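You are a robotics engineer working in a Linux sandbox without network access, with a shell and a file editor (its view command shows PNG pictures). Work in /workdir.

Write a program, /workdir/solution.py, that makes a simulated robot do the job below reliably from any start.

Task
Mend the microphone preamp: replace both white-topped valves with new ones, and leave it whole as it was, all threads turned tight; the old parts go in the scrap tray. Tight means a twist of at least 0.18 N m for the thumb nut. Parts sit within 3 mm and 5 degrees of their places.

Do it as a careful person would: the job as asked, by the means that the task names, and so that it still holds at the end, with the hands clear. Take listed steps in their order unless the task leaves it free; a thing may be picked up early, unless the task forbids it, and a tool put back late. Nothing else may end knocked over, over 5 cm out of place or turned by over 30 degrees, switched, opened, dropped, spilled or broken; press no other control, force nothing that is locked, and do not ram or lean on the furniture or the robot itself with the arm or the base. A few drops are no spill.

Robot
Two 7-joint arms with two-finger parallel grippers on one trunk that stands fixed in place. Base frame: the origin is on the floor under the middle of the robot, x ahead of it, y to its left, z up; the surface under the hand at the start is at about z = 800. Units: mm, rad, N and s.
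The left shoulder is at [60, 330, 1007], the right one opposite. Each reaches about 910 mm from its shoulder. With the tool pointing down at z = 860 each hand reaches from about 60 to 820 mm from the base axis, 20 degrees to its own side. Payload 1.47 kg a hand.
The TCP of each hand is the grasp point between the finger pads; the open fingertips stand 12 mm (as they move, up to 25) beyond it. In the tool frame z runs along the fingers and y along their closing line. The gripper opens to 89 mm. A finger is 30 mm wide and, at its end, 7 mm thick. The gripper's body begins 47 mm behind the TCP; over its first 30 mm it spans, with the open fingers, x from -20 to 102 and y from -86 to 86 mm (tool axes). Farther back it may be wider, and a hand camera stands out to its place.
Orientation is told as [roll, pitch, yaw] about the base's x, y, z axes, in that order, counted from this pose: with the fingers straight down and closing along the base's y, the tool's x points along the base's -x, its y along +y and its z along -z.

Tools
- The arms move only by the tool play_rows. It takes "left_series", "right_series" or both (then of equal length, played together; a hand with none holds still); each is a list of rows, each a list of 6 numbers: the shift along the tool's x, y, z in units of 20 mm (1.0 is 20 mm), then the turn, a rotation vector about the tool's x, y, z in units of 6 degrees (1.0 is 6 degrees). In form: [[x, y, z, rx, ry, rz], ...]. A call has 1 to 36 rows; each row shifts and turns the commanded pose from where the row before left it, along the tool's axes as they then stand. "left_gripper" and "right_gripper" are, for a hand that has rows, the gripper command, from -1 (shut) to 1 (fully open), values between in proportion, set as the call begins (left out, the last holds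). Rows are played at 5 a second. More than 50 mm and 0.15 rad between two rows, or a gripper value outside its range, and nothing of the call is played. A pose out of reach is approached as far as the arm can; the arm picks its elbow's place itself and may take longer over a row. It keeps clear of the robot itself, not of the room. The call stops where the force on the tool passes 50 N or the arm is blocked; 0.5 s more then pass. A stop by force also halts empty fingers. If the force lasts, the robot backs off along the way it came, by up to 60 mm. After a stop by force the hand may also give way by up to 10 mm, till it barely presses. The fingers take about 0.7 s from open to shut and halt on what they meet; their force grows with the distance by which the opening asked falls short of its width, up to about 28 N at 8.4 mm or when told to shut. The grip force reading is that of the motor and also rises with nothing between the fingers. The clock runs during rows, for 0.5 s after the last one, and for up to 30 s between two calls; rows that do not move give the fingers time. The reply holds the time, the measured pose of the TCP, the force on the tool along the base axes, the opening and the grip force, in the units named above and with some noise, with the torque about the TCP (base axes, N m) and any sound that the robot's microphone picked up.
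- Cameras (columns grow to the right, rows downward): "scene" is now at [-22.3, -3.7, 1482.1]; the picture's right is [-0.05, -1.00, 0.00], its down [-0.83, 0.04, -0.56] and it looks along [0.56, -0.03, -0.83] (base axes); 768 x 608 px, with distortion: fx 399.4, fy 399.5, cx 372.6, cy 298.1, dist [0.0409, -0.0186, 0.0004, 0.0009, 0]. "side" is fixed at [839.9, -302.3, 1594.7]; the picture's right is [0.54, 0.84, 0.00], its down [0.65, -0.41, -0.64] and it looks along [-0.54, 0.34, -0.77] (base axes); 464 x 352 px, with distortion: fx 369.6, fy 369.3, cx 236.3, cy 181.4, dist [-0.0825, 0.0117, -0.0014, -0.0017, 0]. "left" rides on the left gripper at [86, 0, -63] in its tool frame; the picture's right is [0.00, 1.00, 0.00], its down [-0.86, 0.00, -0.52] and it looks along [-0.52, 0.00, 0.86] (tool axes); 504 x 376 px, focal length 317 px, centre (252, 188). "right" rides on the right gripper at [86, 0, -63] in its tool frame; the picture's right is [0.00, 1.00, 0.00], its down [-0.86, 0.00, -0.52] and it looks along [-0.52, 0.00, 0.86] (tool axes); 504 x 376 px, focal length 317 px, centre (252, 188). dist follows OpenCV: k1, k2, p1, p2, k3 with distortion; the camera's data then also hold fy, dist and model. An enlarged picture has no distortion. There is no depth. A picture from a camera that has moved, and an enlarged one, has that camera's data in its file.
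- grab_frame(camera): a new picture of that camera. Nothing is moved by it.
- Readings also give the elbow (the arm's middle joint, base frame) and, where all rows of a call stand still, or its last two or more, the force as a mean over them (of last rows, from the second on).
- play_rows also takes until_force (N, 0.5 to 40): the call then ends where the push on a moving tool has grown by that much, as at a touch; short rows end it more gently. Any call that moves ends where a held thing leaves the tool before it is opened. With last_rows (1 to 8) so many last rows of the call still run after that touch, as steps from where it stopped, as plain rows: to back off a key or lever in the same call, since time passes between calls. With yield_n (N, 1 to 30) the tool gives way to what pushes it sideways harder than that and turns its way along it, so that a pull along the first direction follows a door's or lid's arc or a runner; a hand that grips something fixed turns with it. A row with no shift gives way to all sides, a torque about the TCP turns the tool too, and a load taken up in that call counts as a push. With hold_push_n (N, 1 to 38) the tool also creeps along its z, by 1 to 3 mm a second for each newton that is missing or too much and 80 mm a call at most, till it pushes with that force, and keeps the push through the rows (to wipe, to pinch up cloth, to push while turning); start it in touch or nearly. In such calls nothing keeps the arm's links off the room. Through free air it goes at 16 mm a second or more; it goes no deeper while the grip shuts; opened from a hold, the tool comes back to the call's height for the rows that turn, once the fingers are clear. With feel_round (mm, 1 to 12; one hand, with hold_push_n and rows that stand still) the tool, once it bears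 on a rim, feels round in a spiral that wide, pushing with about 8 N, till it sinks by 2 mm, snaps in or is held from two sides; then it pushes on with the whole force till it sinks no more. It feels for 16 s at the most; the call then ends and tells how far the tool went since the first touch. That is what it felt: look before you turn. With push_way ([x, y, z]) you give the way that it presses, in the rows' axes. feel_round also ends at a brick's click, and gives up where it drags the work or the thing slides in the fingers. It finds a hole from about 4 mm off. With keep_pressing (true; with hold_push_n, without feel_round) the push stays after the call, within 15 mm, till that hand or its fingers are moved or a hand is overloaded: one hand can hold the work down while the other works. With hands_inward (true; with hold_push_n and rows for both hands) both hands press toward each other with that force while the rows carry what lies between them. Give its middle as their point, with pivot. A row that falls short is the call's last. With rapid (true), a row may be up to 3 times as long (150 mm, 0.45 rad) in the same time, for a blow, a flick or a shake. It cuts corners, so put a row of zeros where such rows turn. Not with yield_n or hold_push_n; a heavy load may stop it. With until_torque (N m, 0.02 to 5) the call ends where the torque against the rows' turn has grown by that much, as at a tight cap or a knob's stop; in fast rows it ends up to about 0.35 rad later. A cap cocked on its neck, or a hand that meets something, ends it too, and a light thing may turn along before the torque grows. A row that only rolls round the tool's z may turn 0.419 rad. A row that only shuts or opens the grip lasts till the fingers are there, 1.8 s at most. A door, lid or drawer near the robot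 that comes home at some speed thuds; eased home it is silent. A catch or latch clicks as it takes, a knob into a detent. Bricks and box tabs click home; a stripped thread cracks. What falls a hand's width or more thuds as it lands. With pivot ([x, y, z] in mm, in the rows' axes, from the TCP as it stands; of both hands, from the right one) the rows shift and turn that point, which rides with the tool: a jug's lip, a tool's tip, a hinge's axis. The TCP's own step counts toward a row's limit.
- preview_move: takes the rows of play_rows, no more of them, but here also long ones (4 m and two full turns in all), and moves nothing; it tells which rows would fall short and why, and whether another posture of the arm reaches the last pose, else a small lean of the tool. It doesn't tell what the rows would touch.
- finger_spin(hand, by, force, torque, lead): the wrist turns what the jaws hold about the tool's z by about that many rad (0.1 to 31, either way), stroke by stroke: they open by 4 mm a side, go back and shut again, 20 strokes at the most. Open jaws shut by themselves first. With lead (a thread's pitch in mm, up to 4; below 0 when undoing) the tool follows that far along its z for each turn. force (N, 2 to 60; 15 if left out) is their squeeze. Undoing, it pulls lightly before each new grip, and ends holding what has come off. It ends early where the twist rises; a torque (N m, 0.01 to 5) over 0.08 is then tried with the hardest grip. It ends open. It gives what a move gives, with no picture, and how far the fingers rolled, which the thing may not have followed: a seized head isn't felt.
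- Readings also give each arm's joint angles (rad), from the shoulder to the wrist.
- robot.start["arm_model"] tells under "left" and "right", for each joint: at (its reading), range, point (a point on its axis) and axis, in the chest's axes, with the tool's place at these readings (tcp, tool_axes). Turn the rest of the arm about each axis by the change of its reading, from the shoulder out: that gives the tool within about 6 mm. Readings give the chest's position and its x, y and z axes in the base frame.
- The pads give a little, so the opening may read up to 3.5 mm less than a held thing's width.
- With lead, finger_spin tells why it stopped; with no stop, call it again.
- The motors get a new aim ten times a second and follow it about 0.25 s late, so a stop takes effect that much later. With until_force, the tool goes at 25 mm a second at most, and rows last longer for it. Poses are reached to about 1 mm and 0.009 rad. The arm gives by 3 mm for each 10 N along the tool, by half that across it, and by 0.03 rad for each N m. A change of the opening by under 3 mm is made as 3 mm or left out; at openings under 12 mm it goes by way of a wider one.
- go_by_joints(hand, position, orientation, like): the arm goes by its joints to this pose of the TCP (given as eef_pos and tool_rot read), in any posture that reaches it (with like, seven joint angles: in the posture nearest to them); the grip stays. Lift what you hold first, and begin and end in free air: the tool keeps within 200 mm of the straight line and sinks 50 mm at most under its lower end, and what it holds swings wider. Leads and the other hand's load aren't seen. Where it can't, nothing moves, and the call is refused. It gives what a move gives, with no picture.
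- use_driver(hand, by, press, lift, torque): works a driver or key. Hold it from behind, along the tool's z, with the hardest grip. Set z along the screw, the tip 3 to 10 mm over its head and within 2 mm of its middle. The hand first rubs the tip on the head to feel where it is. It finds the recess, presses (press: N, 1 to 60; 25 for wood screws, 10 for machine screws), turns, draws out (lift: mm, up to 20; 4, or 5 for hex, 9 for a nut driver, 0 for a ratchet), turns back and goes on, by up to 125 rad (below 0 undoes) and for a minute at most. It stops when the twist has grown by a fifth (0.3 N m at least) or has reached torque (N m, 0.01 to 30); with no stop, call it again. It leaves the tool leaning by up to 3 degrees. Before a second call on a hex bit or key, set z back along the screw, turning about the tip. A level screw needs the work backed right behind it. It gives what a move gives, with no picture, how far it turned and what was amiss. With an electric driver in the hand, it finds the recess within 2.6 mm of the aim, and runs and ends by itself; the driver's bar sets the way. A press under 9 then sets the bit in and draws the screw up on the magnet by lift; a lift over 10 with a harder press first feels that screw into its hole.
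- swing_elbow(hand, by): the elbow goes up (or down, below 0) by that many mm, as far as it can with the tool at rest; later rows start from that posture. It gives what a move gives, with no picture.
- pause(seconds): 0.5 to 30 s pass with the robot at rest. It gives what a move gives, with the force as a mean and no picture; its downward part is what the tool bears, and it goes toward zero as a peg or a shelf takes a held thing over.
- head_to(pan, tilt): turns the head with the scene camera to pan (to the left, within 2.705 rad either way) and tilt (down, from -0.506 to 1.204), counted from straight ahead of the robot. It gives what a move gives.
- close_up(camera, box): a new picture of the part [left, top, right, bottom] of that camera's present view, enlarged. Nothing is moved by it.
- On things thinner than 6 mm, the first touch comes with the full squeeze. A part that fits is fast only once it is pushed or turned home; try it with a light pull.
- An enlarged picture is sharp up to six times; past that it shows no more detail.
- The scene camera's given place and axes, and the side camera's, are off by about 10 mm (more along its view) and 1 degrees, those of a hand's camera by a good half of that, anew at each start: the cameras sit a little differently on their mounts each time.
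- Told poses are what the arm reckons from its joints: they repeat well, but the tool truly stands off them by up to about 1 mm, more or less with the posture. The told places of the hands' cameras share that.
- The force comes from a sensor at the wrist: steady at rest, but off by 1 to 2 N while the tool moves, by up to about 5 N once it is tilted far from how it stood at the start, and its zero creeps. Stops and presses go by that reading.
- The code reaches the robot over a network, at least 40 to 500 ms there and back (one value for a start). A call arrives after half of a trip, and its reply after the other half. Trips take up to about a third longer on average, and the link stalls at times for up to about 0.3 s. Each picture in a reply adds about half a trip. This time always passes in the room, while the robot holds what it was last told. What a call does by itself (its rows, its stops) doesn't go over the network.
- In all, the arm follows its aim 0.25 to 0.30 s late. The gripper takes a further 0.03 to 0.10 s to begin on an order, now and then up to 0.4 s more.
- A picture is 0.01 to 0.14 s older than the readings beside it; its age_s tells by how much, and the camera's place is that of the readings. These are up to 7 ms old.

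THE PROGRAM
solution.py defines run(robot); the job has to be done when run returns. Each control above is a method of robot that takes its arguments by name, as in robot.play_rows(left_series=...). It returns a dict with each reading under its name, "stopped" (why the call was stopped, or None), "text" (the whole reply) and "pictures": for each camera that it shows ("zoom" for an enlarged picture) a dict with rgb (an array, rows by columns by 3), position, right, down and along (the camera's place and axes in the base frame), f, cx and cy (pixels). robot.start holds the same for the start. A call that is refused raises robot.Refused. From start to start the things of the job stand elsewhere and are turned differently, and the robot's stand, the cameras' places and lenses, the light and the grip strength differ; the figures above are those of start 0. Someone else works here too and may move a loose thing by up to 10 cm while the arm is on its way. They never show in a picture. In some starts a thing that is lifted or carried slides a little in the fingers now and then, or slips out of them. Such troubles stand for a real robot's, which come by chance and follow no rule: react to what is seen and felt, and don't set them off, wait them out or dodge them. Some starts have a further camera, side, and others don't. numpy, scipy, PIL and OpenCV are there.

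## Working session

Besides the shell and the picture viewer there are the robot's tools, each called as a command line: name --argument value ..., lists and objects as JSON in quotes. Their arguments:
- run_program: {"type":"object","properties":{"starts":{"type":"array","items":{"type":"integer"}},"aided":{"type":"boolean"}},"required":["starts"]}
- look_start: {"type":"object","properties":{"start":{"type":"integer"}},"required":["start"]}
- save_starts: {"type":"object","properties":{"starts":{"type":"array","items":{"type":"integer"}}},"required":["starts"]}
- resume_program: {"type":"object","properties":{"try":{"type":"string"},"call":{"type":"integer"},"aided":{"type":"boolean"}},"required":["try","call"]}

Start 0 reads:
time: 0.0
left_eef_pos: [352.0, 172.1, 1210.0]
left_tool_rot: [0.0, -0.002, 0.0]
left_force: [0.0, -0.2, 0.1]
left_wrist_torque: [0.03, 0.0, 0.01]
left_gripper_width: 88.9
left_grasp_force: 0.1
left_joint angles: [1.197, -0.44, -0.463, 1.695, -0.199, 1.84, -2.421]
left_elbow: [51.9, 415.0, 1292.0]
right_eef_pos: [358.4, -158.1, 1222.9]
right_tool_rot: [-0.002, 0.0, 0.0]
right_force: [-0.1, 0.0, 0.0]
right_wrist_torque: [0.0, -0.01, 0.0]
right_gripper_width: 88.9
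right_grasp_force: 0.1
right_joint angles: [1.162, -0.36, -0.445, 1.602, -0.161, 1.864, -2.447]
right_elbow: [56.9, -393.1, 1297.9]
chest position: [-0.1, -0.0, 1007.0]
chest axes: [[1.0, -0.0002, 0.0], [0.0002, 1.0, 0.0], [0.0, 0.0, 1.0]]
head pan, tilt: [-0.047, 0.974]
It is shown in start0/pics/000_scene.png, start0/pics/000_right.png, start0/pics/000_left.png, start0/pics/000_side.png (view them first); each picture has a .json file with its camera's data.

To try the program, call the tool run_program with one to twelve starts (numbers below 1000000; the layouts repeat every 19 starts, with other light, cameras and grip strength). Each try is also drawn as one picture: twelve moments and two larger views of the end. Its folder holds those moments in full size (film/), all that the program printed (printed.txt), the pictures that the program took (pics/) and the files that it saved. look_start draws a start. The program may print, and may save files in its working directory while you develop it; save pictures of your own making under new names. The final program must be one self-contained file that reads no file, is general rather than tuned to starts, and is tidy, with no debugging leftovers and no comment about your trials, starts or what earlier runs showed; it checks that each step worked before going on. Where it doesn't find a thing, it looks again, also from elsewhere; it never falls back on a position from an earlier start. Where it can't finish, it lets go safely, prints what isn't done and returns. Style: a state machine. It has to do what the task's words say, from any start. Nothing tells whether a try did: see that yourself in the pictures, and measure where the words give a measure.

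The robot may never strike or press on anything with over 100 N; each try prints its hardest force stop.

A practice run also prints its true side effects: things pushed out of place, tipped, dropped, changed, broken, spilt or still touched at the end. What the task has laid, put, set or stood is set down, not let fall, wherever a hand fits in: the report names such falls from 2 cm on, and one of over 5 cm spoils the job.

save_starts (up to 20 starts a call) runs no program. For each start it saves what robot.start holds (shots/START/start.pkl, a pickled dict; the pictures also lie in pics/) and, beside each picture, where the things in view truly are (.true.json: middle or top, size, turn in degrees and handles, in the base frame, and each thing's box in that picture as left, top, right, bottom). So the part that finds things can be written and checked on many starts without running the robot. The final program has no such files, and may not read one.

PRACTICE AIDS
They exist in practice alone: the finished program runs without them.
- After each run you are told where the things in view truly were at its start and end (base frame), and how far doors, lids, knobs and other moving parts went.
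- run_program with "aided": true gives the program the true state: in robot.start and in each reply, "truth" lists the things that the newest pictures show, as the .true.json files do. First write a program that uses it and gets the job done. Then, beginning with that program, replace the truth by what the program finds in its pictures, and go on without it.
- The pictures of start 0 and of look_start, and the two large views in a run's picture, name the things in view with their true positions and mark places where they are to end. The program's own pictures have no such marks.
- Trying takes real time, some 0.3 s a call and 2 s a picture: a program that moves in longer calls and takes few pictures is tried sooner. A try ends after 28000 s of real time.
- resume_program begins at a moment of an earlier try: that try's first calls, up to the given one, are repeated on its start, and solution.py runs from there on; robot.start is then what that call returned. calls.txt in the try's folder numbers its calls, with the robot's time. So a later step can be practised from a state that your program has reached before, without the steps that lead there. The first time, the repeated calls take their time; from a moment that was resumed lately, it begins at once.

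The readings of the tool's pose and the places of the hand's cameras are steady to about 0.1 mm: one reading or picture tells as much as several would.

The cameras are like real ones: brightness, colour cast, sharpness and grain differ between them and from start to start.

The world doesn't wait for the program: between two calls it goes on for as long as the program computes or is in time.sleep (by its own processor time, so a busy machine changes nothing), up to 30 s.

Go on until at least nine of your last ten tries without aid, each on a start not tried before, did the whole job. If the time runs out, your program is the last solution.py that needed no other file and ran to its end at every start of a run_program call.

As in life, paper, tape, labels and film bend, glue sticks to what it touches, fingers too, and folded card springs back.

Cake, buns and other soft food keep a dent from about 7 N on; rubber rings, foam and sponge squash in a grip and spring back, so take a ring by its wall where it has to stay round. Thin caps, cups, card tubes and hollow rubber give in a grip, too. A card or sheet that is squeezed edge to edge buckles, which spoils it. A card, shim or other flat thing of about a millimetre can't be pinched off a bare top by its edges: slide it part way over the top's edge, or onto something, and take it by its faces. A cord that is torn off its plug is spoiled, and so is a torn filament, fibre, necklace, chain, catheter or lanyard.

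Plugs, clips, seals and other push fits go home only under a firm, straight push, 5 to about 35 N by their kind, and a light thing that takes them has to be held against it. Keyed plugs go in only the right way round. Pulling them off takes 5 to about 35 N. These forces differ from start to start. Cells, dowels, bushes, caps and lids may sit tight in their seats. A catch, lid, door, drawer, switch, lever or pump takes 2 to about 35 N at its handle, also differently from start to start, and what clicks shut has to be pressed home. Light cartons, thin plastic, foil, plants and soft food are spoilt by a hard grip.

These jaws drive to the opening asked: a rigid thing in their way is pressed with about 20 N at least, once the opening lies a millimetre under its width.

```bash
cd /workdir; ls -laR . | head -50; cat start0/pics/*.json
```

```text
.:
total 16
drwxr-xr-x  4 agent agent 4096 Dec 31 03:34 .
drwxr-xr-x 22 root  root  4096 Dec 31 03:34 ..
drwxr-xr-x  2 agent agent 4096 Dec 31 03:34 pics
drwxr-xr-x  3 agent agent 4096 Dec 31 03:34 start0

./pics:
total 8
drwxr-xr-x 2 agent agent 4096 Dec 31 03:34 .
drwxr-xr-x 4 agent agent 4096 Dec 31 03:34 ..

./start0:
total 12
drwxr-xr-x 3 agent agent 4096 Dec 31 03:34 .
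drwxr-xr-x 4 agent agent 4096 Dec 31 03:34 ..
drwxr-xr-x 2 agent agent 4096 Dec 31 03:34 pics

./start0/pics:
total 1436
drwxr-xr-x 2 agent agent   4096 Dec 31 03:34 .
drwxr-xr-x 3 agent agent   4096 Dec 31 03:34 ..
-rw-r--r-- 1 agent agent    194 Jan  1  1970 000_left.json
-rw-r--r-- 1 agent agent 275913 Jan  1  1970 000_left.png
-rw-r--r-- 1 agent agent    195 Jan  1  1970 000_right.json
-rw-r--r-- 1 agent agent 291295 Jan  1  1970 000_right.png
-rw-r--r-- 1 agent agent    271 Jan  1  1970 000_scene.json
-rw-r--r-- 1 agent agent 585561 Jan  1  1970 000_scene.png
-rw-r--r-- 1 agent agent    276 Jan  1  1970 000_side.json
-rw-r--r-- 1 agent agent 284748 Jan  1  1970 000_side.png
{"position": [266.5, 172.2, 1273.2], "right": [0.0016, 1.0, -0.001], "down": [0.8551, -0.0009, 0.5185], "along": [0.5185, -0.0017, -0.8551], "f": 317.0, "cx": 252.0, "cy": 188.0, "age_s": 0.098}{"position": [272.6, -157.7, 1285.5], "right": [0.0018, 1.0, -0.0013], "down": [0.8558, -0.0009, 0.5175], "along": [0.5175, -0.002, -0.8556], "f": 317.0, "cx": 252.0, "cy": 188.0, "age_s": 0.088}{"position": [-22.3, -3.7, 1482.1], "right": [-0.0472, -0.9989, 0.0], "down": [-0.8262, 0.039, -0.562], "along": [0.5614, -0.0265, -0.8271], "f": 399.4, "cx": 372.6, "cy": 298.1, "fy": 399.5, "dist": [0.0409, -0.0186, 0.0004, 0.0009, 0], "model": "radial", "age_s": 0.07}{"position": [839.9, -302.3, 1594.7], "right": [0.5359, 0.8443, 0.0], "down": [0.6461, -0.4101, -0.6437], "along": [-0.5435, 0.3449, -0.7653], "f": 369.6, "cx": 236.3, "cy": 181.4, "fy": 369.3, "dist": [-0.0825, 0.0117, -0.0014, -0.0017, 0], "model": "radial", "age_s": 0.086}
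```

View /workdir/start0/pics/000_scene.png

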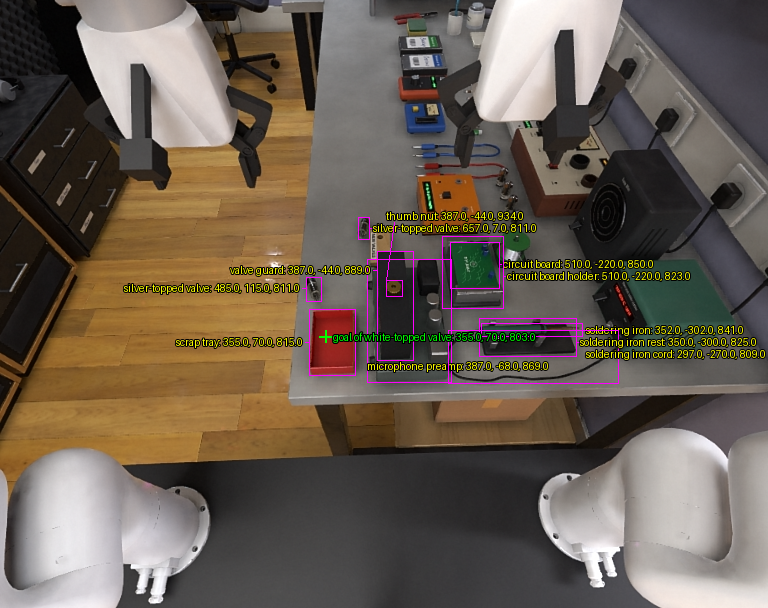

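View /workdir/start0/pics/000_right.png

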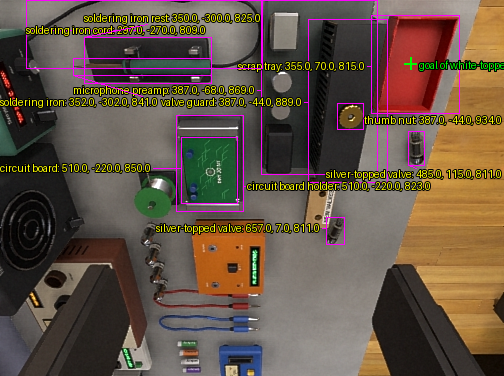

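View /workdir/start0/pics/000_left.png

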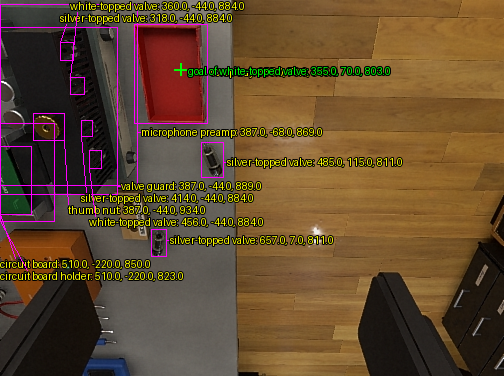

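View /workdir/start0/pics/000_side.png

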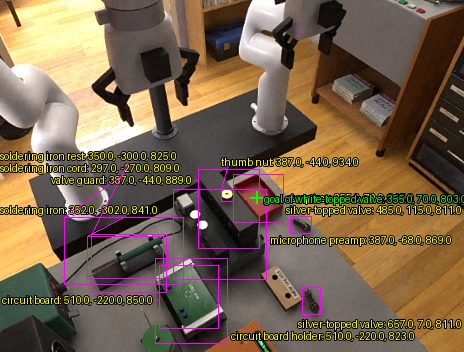

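save_starts --starts '[0,1,2,3,4,5,6,7,8,9,10,11,12,13,14,15,16,17,18]'

```text
shots/0: start.pkl, pics/000_scene.true.json, pics/000_right.true.json, pics/000_left.true.json, pics/000_side.true.json
shots/1: start.pkl, pics/000_scene.true.json, pics/000_right.true.json, pics/000_left.true.json, pics/000_side.true.json
shots/2: start.pkl, pics/000_scene.true.json, pics/000_right.true.json, pics/000_left.true.json, pics/000_side.true.json
shots/3: start.pkl, pics/000_scene.true.json, pics/000_right.true.json, pics/000_left.true.json, pics/000_side.true.json
shots/4: start.pkl, pics/000_scene.true.json, pics/000_right.true.json, pics/000_left.true.json, pics/000_side.true.json
shots/5: start.pkl, pics/000_scene.true.json, pics/000_right.true.json, pics/000_left.true.json, pics/000_side.true.json
shots/6: start.pkl, pics/000_scene.true.json, pics/000_right.true.json, pics/000_left.true.json, pics/000_side.true.json
shots/7: start.pkl, pics/000_scene.true.json, pics/000_right.true.json, pics/000_left.true.json, pics/000_side.true.json
shots/8: start.pkl, pics/000_scene.true.json, pics/000_right.true.json, pics/000_left.true.json, pics/000_side.true.json
shots/9: start.pkl, pics/000_scene.true.json, pics/000_right.true.json, pics/000_left.true.json, pics/000_side.true.json
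shots/10: start.pkl, pics/000_scene.true.json, pics/000_right.true.json, pics/000_left.true.json, pics/000_side.true.json
shots/11: start.pkl, pics/000_scene.true.json, pics/000_right.true.json, pics/000_left.true.json, pics/000_side.true.json
shots/12: start.pkl, pics/000_scene.true.json, pics/000_right.true.json, pics/000_left.true.json, pics/000_side.true.json
shots/13: start.pkl, pics/000_scene.true.json, pics/000_right.true.json, pics/000_left.true.json, pics/000_side.true.json
shots/14: start.pkl, pics/000_scene.true.json, pics/000_right.true.json, pics/000_left.true.json, pics/000_side.true.json
shots/15: start.pkl, pics/000_scene.true.json, pics/000_right.true.json, pics/000_left.true.json, pics/000_side.true.json
shots/16: start.pkl, pics/000_scene.true.json, pics/000_right.true.json, pics/000_left.true.json, pics/000_side.true.json
shots/17: start.pkl, pics/000_scene.true.json, pics/000_right.true.json, pics/000_left.true.json, pics/000_side.true.json
shots/18: start.pkl, pics/000_scene.true.json, pics/000_right.true.json, pics/000_left.true.json, pics/000_side.true.json
```

```bash
cd /workdir; nproc; free -g; python3 -c "import numpy, scipy, cv2, PIL, sys; print(sys.version, numpy.__version__, scipy.__version__, cv2.__version__)"; python3 -c "import matplotlib; print(matplotlib.__version__)"
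```

```text
2
               total        used        free      shared  buff/cache   available
Mem:               3           0           3           0           0           3
Swap:              0           0           0
3.13.15 (main, Aug  5 2026, 12:25:43) [GCC 15.3.0] 2.3.5 1.16.1 4.12.0Traceback (most recent call last):
  File "<string>", line 1, in <module>
    import matplotlib; print(matplotlib.__version__)
    ^^^^^^^^^^^^^^^^^
ModuleNotFoundError: No module named 'matplotlib'
```

```bash
cd /workdir; ls shots/0 shots/0/pics; cat shots/0/pics/000_left.true.json; echo; cat shots/0/pics/000_scene.true.json; python3 -c "
import pickle
d=pickle.load(open('shots/0/start.pkl','rb'))
for k,v in d.items():
    if k=='pictures':
        for c,p in v.items(): print(c,{a:(b if a!='rgb' else b.shape) for a,b in p.items()})
    else: print(k,repr(v))
"
```

```text
shots/0:
pics
start.pkl

shots/0/pics:
000_left.json
000_left.png
000_left.true.json
000_right.json
000_right.png
000_right.true.json
000_scene.json
000_scene.png
000_scene.true.json
000_side.json
000_side.png
000_side.true.json
{"time_s": 0.0, "things": [{"name": "microphone preamp", "centre": [387.0, -68.0, 869.0], "size": [230.0, 141.0, 138.0], "yaw": -180.0, "tilt": 0, "foot_top_z": [800.0, 938.0], "box": [0, 4, 137, 185]}, {"name": "valve guard", "centre": [387.0, -44.0, 889.0], "size": [185.0, 51.0, 75.0], "yaw": -180.0, "tilt": 0, "foot_top_z": [852.0, 927.0], "box": [0, 27, 117, 194]}, {"name": "silver-topped valve", "centre": [485.0, 115.0, 811.0], "size": [22.0, 22.0, 60.0], "yaw": 18.0, "tilt": 90, "foot_top_z": [800.0, 822.0], "box": [201, 142, 223, 177]}, {"name": "silver-topped valve", "centre": [414.0, -44.0, 884.0], "size": [22.0, 22.0, 60.0], "yaw": -180.0, "tilt": 0, "foot_top_z": [854.0, 914.0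], "box": [81, 120, 92, 136]}, {"name": "silver-topped valve", "centre": [657.0, 7.0, 811.0], "size": [22.0, 22.0, 60.0], "yaw": -14.0, "tilt": 90, "foot_top_z": [800.0, 822.0], "box": [151, 229, 166, 256]}, {"name": "silver-topped valve", "centre": [318.0, -44.0, 884.0], "size": [22.0, 22.0, 60.0], "yaw": -180.0, "tilt": 0, "foot_top_z": [854.0, 914.0], "box": [60, 42, 73, 60]}, {"name": "thumb nut", "centre": [387.0, -44.0, 934.0], "size": [27.0, 27.0, 15.0], "yaw": -180.0, "tilt": 0, "foot_top_z": [927.0, 942.0], "box": [33, 113, 64, 140]}, {"name": "white-topped valve", "centre": [456.0, -44.0, 884.0], "size": [22.0, 22.0, 60.0], "yaw": -180.0, "tilt": 0, "foot_top_z": [854.0, 914.0], "box": [89, 150, 101, 168]}, {"name": "white-topped valve", "centre": [360.0, -44.0, 884.0], "size": [22.0, 22.0, 60.0], "yaw": -180.0, "tilt": 0, "foot_top_z": [854.0, 914.0], "box": [70, 77, 84, 94]}, {"name": "scrap tray", "top": [355.0, 70.0, 803.0], "size": [115.0, 70.0], "yaw": 180.0}, {"name": "soldering iron", "centre": [352.0, -302.0, 841.0], "size": [183.0, 18.0, 18.0], "yaw": -90.0, "tilt": 15, "foot_top_z": [830.0, 852.0]}, {"name": "scrap tray", "centre": [355.0, 70.0, 815.0], "size": [125.0, 80.0, 30.0], "yaw": 180.0, "tilt": 0, "foot_top_z": [800.0, 830.0], "box": [134, 24, 207, 123]}, {"name": "circuit board", "centre": [510.0, -220.0, 850.0], "size": [120.0, 80.0, 16.0], "yaw": 180.0, "tilt": 0, "foot_top_z": [842.0, 858.0], "box": [0, 146, 31, 214]}, {"name": "soldering iron cord", "centre": [297.0, -270.0, 809.0], "corners": [[339.0, -155.0, 817.0], [284.0, -154.0, 802.0], [325.0, -462.0, 815.0], [325.0, -462.0, 815.0]], "top_z": 845.0}, {"name": "soldering iron rest", "centre": [350.0, -300.0, 825.0], "size": [170.0, 60.0, 50.0], "yaw": -90.0, "tilt": 0, "foot_top_z":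 [800.0, 850.0]}, {"name": "circuit board holder", "centre": [510.0, -220.0, 823.0], "size": [160.0, 100.0, 47.0], "yaw": 180.0, "tilt": 0, "foot_top_z": [800.0, 847.0], "box": [0, 123, 54, 221]}]}
{"time_s": 0.0, "things": [{"name": "microphone preamp", "centre": [387.0, -68.0, 869.0], "size": [230.0, 141.0, 138.0], "yaw": -180.0, "tilt": 0, "foot_top_z": [800.0, 938.0], "box": [367, 259, 451, 382]}, {"name": "valve guard", "centre": [387.0, -44.0, 889.0], "size": [185.0, 51.0, 75.0], "yaw": -180.0, "tilt": 0, "foot_top_z": [852.0, 927.0], "box": [377, 251, 413, 360]}, {"name": "silver-topped valve", "centre": [485.0, 115.0, 811.0], "size": [22.0, 22.0, 60.0], "yaw": 18.0, "tilt": 90, "foot_top_z": [800.0, 822.0], "box": [306, 277, 321, 301]}, {"name": "silver-topped valve", "centre": [414.0, -44.0, 884.0], "size": [22.0, 22.0, 60.0], "yaw": -180.0, "tilt": 0, "foot_top_z": [854.0, 914.0]}, {"name": "silver-topped valve", "centre": [657.0, 7.0, 811.0], "size": [22.0, 22.0, 60.0], "yaw": -14.0, "tilt": 90, "foot_top_z": [800.0, 822.0], "box": [358, 217, 369, 239]}, {"name": "silver-topped valve", "centre": [318.0, -44.0, 884.0], "size": [22.0, 22.0, 60.0], "yaw": -180.0, "tilt": 0, "foot_top_z": [854.0, 914.0]}, {"name": "thumb nut", "centre": [387.0, -44.0, 934.0], "size": [27.0, 27.0, 15.0], "yaw": -180.0, "tilt": 0, "foot_top_z": [927.0, 942.0], "box": [386, 280, 402, 296]}, {"name": "white-topped valve", "centre": [456.0, -44.0, 884.0], "size": [22.0, 22.0, 60.0], "yaw": -180.0, "tilt": 0, "foot_top_z": [854.0, 914.0]}, {"name": "white-topped valve", "centre": [360.0, -44.0, 884.0], "size": [22.0, 22.0, 60.0], "yaw": -180.0, "tilt": 0, "foot_top_z": [854.0, 914.0]}, {"name": "scrap tray", "top": [355.0, 70.0, 803.0], "size": [115.0, 70.0], "yaw": 180.0}, {"name": "soldering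 iron", "centre": [352.0, -302.0, 841.0], "size": [183.0, 18.0, 18.0], "yaw": -90.0, "tilt": 15, "foot_top_z": [830.0, 852.0], "box": [481, 323, 582, 336]}, {"name": "scrap tray", "centre": [355.0, 70.0, 815.0], "size": [125.0, 80.0, 30.0], "yaw": 180.0, "tilt": 0, "foot_top_z": [800.0, 830.0], "box": [309, 309, 355, 375]}, {"name": "circuit board", "centre": [510.0, -220.0, 850.0], "size": [120.0, 80.0, 16.0], "yaw": 180.0, "tilt": 0, "foot_top_z": [842.0, 858.0], "box": [450, 242, 499, 288]}, {"name": "soldering iron cord", "centre": [297.0, -270.0, 809.0], "corners": [[339.0, -155.0, 817.0], [284.0, -154.0, 802.0], [325.0, -462.0, 815.0], [325.0, -462.0, 815.0]], "top_z": 845.0, "box": [448, 330, 618, 383]}, {"name": "soldering iron rest", "centre": [350.0, -300.0, 825.0], "size": [170.0, 60.0, 50.0], "yaw": -90.0, "tilt": 0, "foot_top_z": [800.0, 850.0], "box": [479, 318, 576, 356]}, {"name": "circuit board holder", "centre": [510.0, -220.0, 823.0], "size": [160.0, 100.0, 47.0], "yaw": 180.0, "tilt": 0, "foot_top_z": [800.0, 847.0], "box": [442, 236, 503, 308]}]}stopped None
text 'time: 0.0\nleft_eef_pos: [352.0, 172.1, 1210.0]\nleft_tool_rot: [0.0, -0.002, 0.0]\nleft_force: [0.0, -0.2, 0.1]\nleft_wrist_torque: [0.03, 0.0, 0.01]\nleft_gripper_width: 88.9\nleft_grasp_force: 0.1\nleft_joint angles: [1.197, -0.44, -0.463, 1.695, -0.199, 1.84, -2.421]\nleft_elbow: [51.9, 415.0, 1292.0]\nright_eef_pos: [358.4, -158.1, 1222.9]\nright_tool_rot: [-0.002, 0.0, 0.0]\nright_force: [-0.1, 0.0, 0.0]\nright_wrist_torque: [0.0, -0.01, 0.0]\nright_gripper_width: 88.9\nright_grasp_force: 0.1\nright_joint angles: [1.162, -0.36, -0.445, 1.602, -0.161, 1.864, -2.447]\nright_elbow: [56.9, -393.1, 1297.9]\nchest position: [-0.1, -0.0, 1007.0]\nchest axes: [[1.0, -0.0002, 0.0], [0.0002, 1.0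, 0.0], [0.0, 0.0, 1.0]]\nhead pan, tilt: [-0.047, 0.974]'
time 0.0
left_eef_pos [352.0, 172.1, 1210.0]
left_tool_rot [0.0, -0.002, 0.0]
left_force [0.0, -0.2, 0.1]
left_wrist_torque [0.03, 0.0, 0.01]
left_gripper_width 88.9
left_grasp_force 0.1
left_joint angles [1.197, -0.44, -0.463, 1.695, -0.199, 1.84, -2.421]
left_elbow [51.9, 415.0, 1292.0]
right_eef_pos [358.4, -158.1, 1222.9]
right_tool_rot [-0.002, 0.0, 0.0]
right_force [-0.1, 0.0, 0.0]
right_wrist_torque [0.0, -0.01, 0.0]
right_gripper_width 88.9
right_grasp_force 0.1
right_joint angles [1.162, -0.36, -0.445, 1.602, -0.161, 1.864, -2.447]
right_elbow [56.9, -393.1, 1297.9]
chest position [-0.1, -0.0, 1007.0]
chest axes [[1.0, -0.0002, 0.0], [0.0002, 1.0, 0.0], [0.0, 0.0, 1.0]]
head pan, tilt [-0.047, 0.974]
scene {'position': array([ -22.3,   -3.7, 1482.1]), 'right': array([-0.0472, -0.9989,  0.    ]), 'down': array([-0.8262,  0.039 , -0.562 ]), 'along': array([ 0.5614, -0.0265, -0.8271]), 'f': 399.4, 'cx': 372.6, 'cy': 298.1, 'fy': 399.5, 'dist': array([ 0.0409, -0.0186,  0.0004,  0.0009,  0.    ]), 'model': 'radial', 'age_s': 0.07, 'rgb': (608, 768, 3)}
right {'position': array([ 272.6, -157.7, 1285.5]), 'right': array([ 0.0018,  1.    , -0.0013]), 'down': array([ 0.8558, -0.0009,  0.5175]), 'along': array([ 0.5175, -0.002 , -0.8556]), 'f': 317.0, 'cx': 252.0, 'cy': 188.0, 'age_s': 0.088, 'rgb': (376, 504, 3)}
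left {'position': array([ 266.5,  172.2, 1273.2]), 'right': array([ 0.0016,  1.    , -0.001 ]), 'down': array([ 0.8551, -0.0009,  0.5185]), 'along': array([ 0.5185, -0.0017, -0.8551]), 'f': 317.0, 'cx': 252.0, 'cy': 188.0, 'age_s': 0.098, 'rgb': (376, 504, 3)}
side {'position': array([ 839.9, -302.3, 1594.7]), 'right': array([0.5359, 0.8443, 0.    ]), 'down': array([ 0.6461, -0.4101, -0.6437]), 'along': array([-0.5435,  0.3449, -0.7653]), 'f': 369.6, 'cx': 236.3, 'cy': 181.4, 'fy': 369.3, 'dist': array([-0.0825,  0.0117, -0.0014, -0.0017,  0.    ]), 'model': 'radial', 'age_s': 0.086, 'rgb': (352, 464, 3)}
arm_model {'left': {'at': [1.19764, -0.44017, -0.46216, 1.69402, -0.19862, 1.84028, -2.4213], 'range': [[-3.05433, 3.05433], [-2.02458, 2.05949], [-3.05433, 3.05433], [-0.05236, 3.15905], [-3.05433, 3.05433], [-1.65806, 3.10669], [-3.05433, 3.05433]], 'point': [[60.0, 330.0, 0.0], [60.0, 330.0, 0.0], [14.5, 446.3, 265.1], [51.8, 415.2, 285.1], [294.6, 222.3, 449.9], [294.6, 222.3, 449.9], [351.8, 172.1, 353.0]], 'axis': [[0.0, 0.0, -1.0], [0.9312, 0.3646, 0.0], [0.1554, -0.3968, -0.9047], [0.6865, 0.7019, -0.19], [-0.7241, 0.6358, -0.2674], [0.6598, 0.7515, 0.0002], [-0.001, 0.0007, 1.0]], 'slides': [False, False, False, False, False, False, False], 'tcp': [351.9, 172.0, 203.2], 'tool_axes': [[-1.0, 0.0002, -0.001], [0.0002, 1.0, -0.0007], [0.001, -0.0007, -1.0]]}, 'right': {'at': [1.16169, -0.36006, -0.44558, 1.60291, -0.15987, 1.86331, -2.44643], 'range': [[-3.05433, 3.05433], [-2.02458, 2.05949], [-3.05433, 3.05433], [-0.05236, 3.15905], [-3.05433, 3.05433], [-1.65806, 3.10669], [-3.05433, 3.05433]], 'point': [[60.0, -330.0, 0.0], [60.0, -330.0, 0.0], [18.9, -424.7, 274.2], [57.3, -393.0, 290.9], [300.2, -206.5, 462.7], [300.2, -206.5, 462.7], [358.6, -157.9, 365.6]],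 'axis': [[0.0, 0.0, 1.0], [-0.9175, 0.3978, 0.0], [-0.1401, -0.3232, 0.9359], [-0.6674, 0.729, 0.1518], [0.7355, 0.6134, 0.2876], [-0.6404, 0.7681, -0.0006], [-0.0002, -0.0009, -1.0]], 'slides': [False, False, False, False, False, False, False], 'tcp': [358.5, -158.0, 215.8], 'tool_axes': [[-1.0, 0.0002, 0.0002], [0.0002, 1.0, -0.0009], [-0.0002, -0.0009, -1.0]]}}
```

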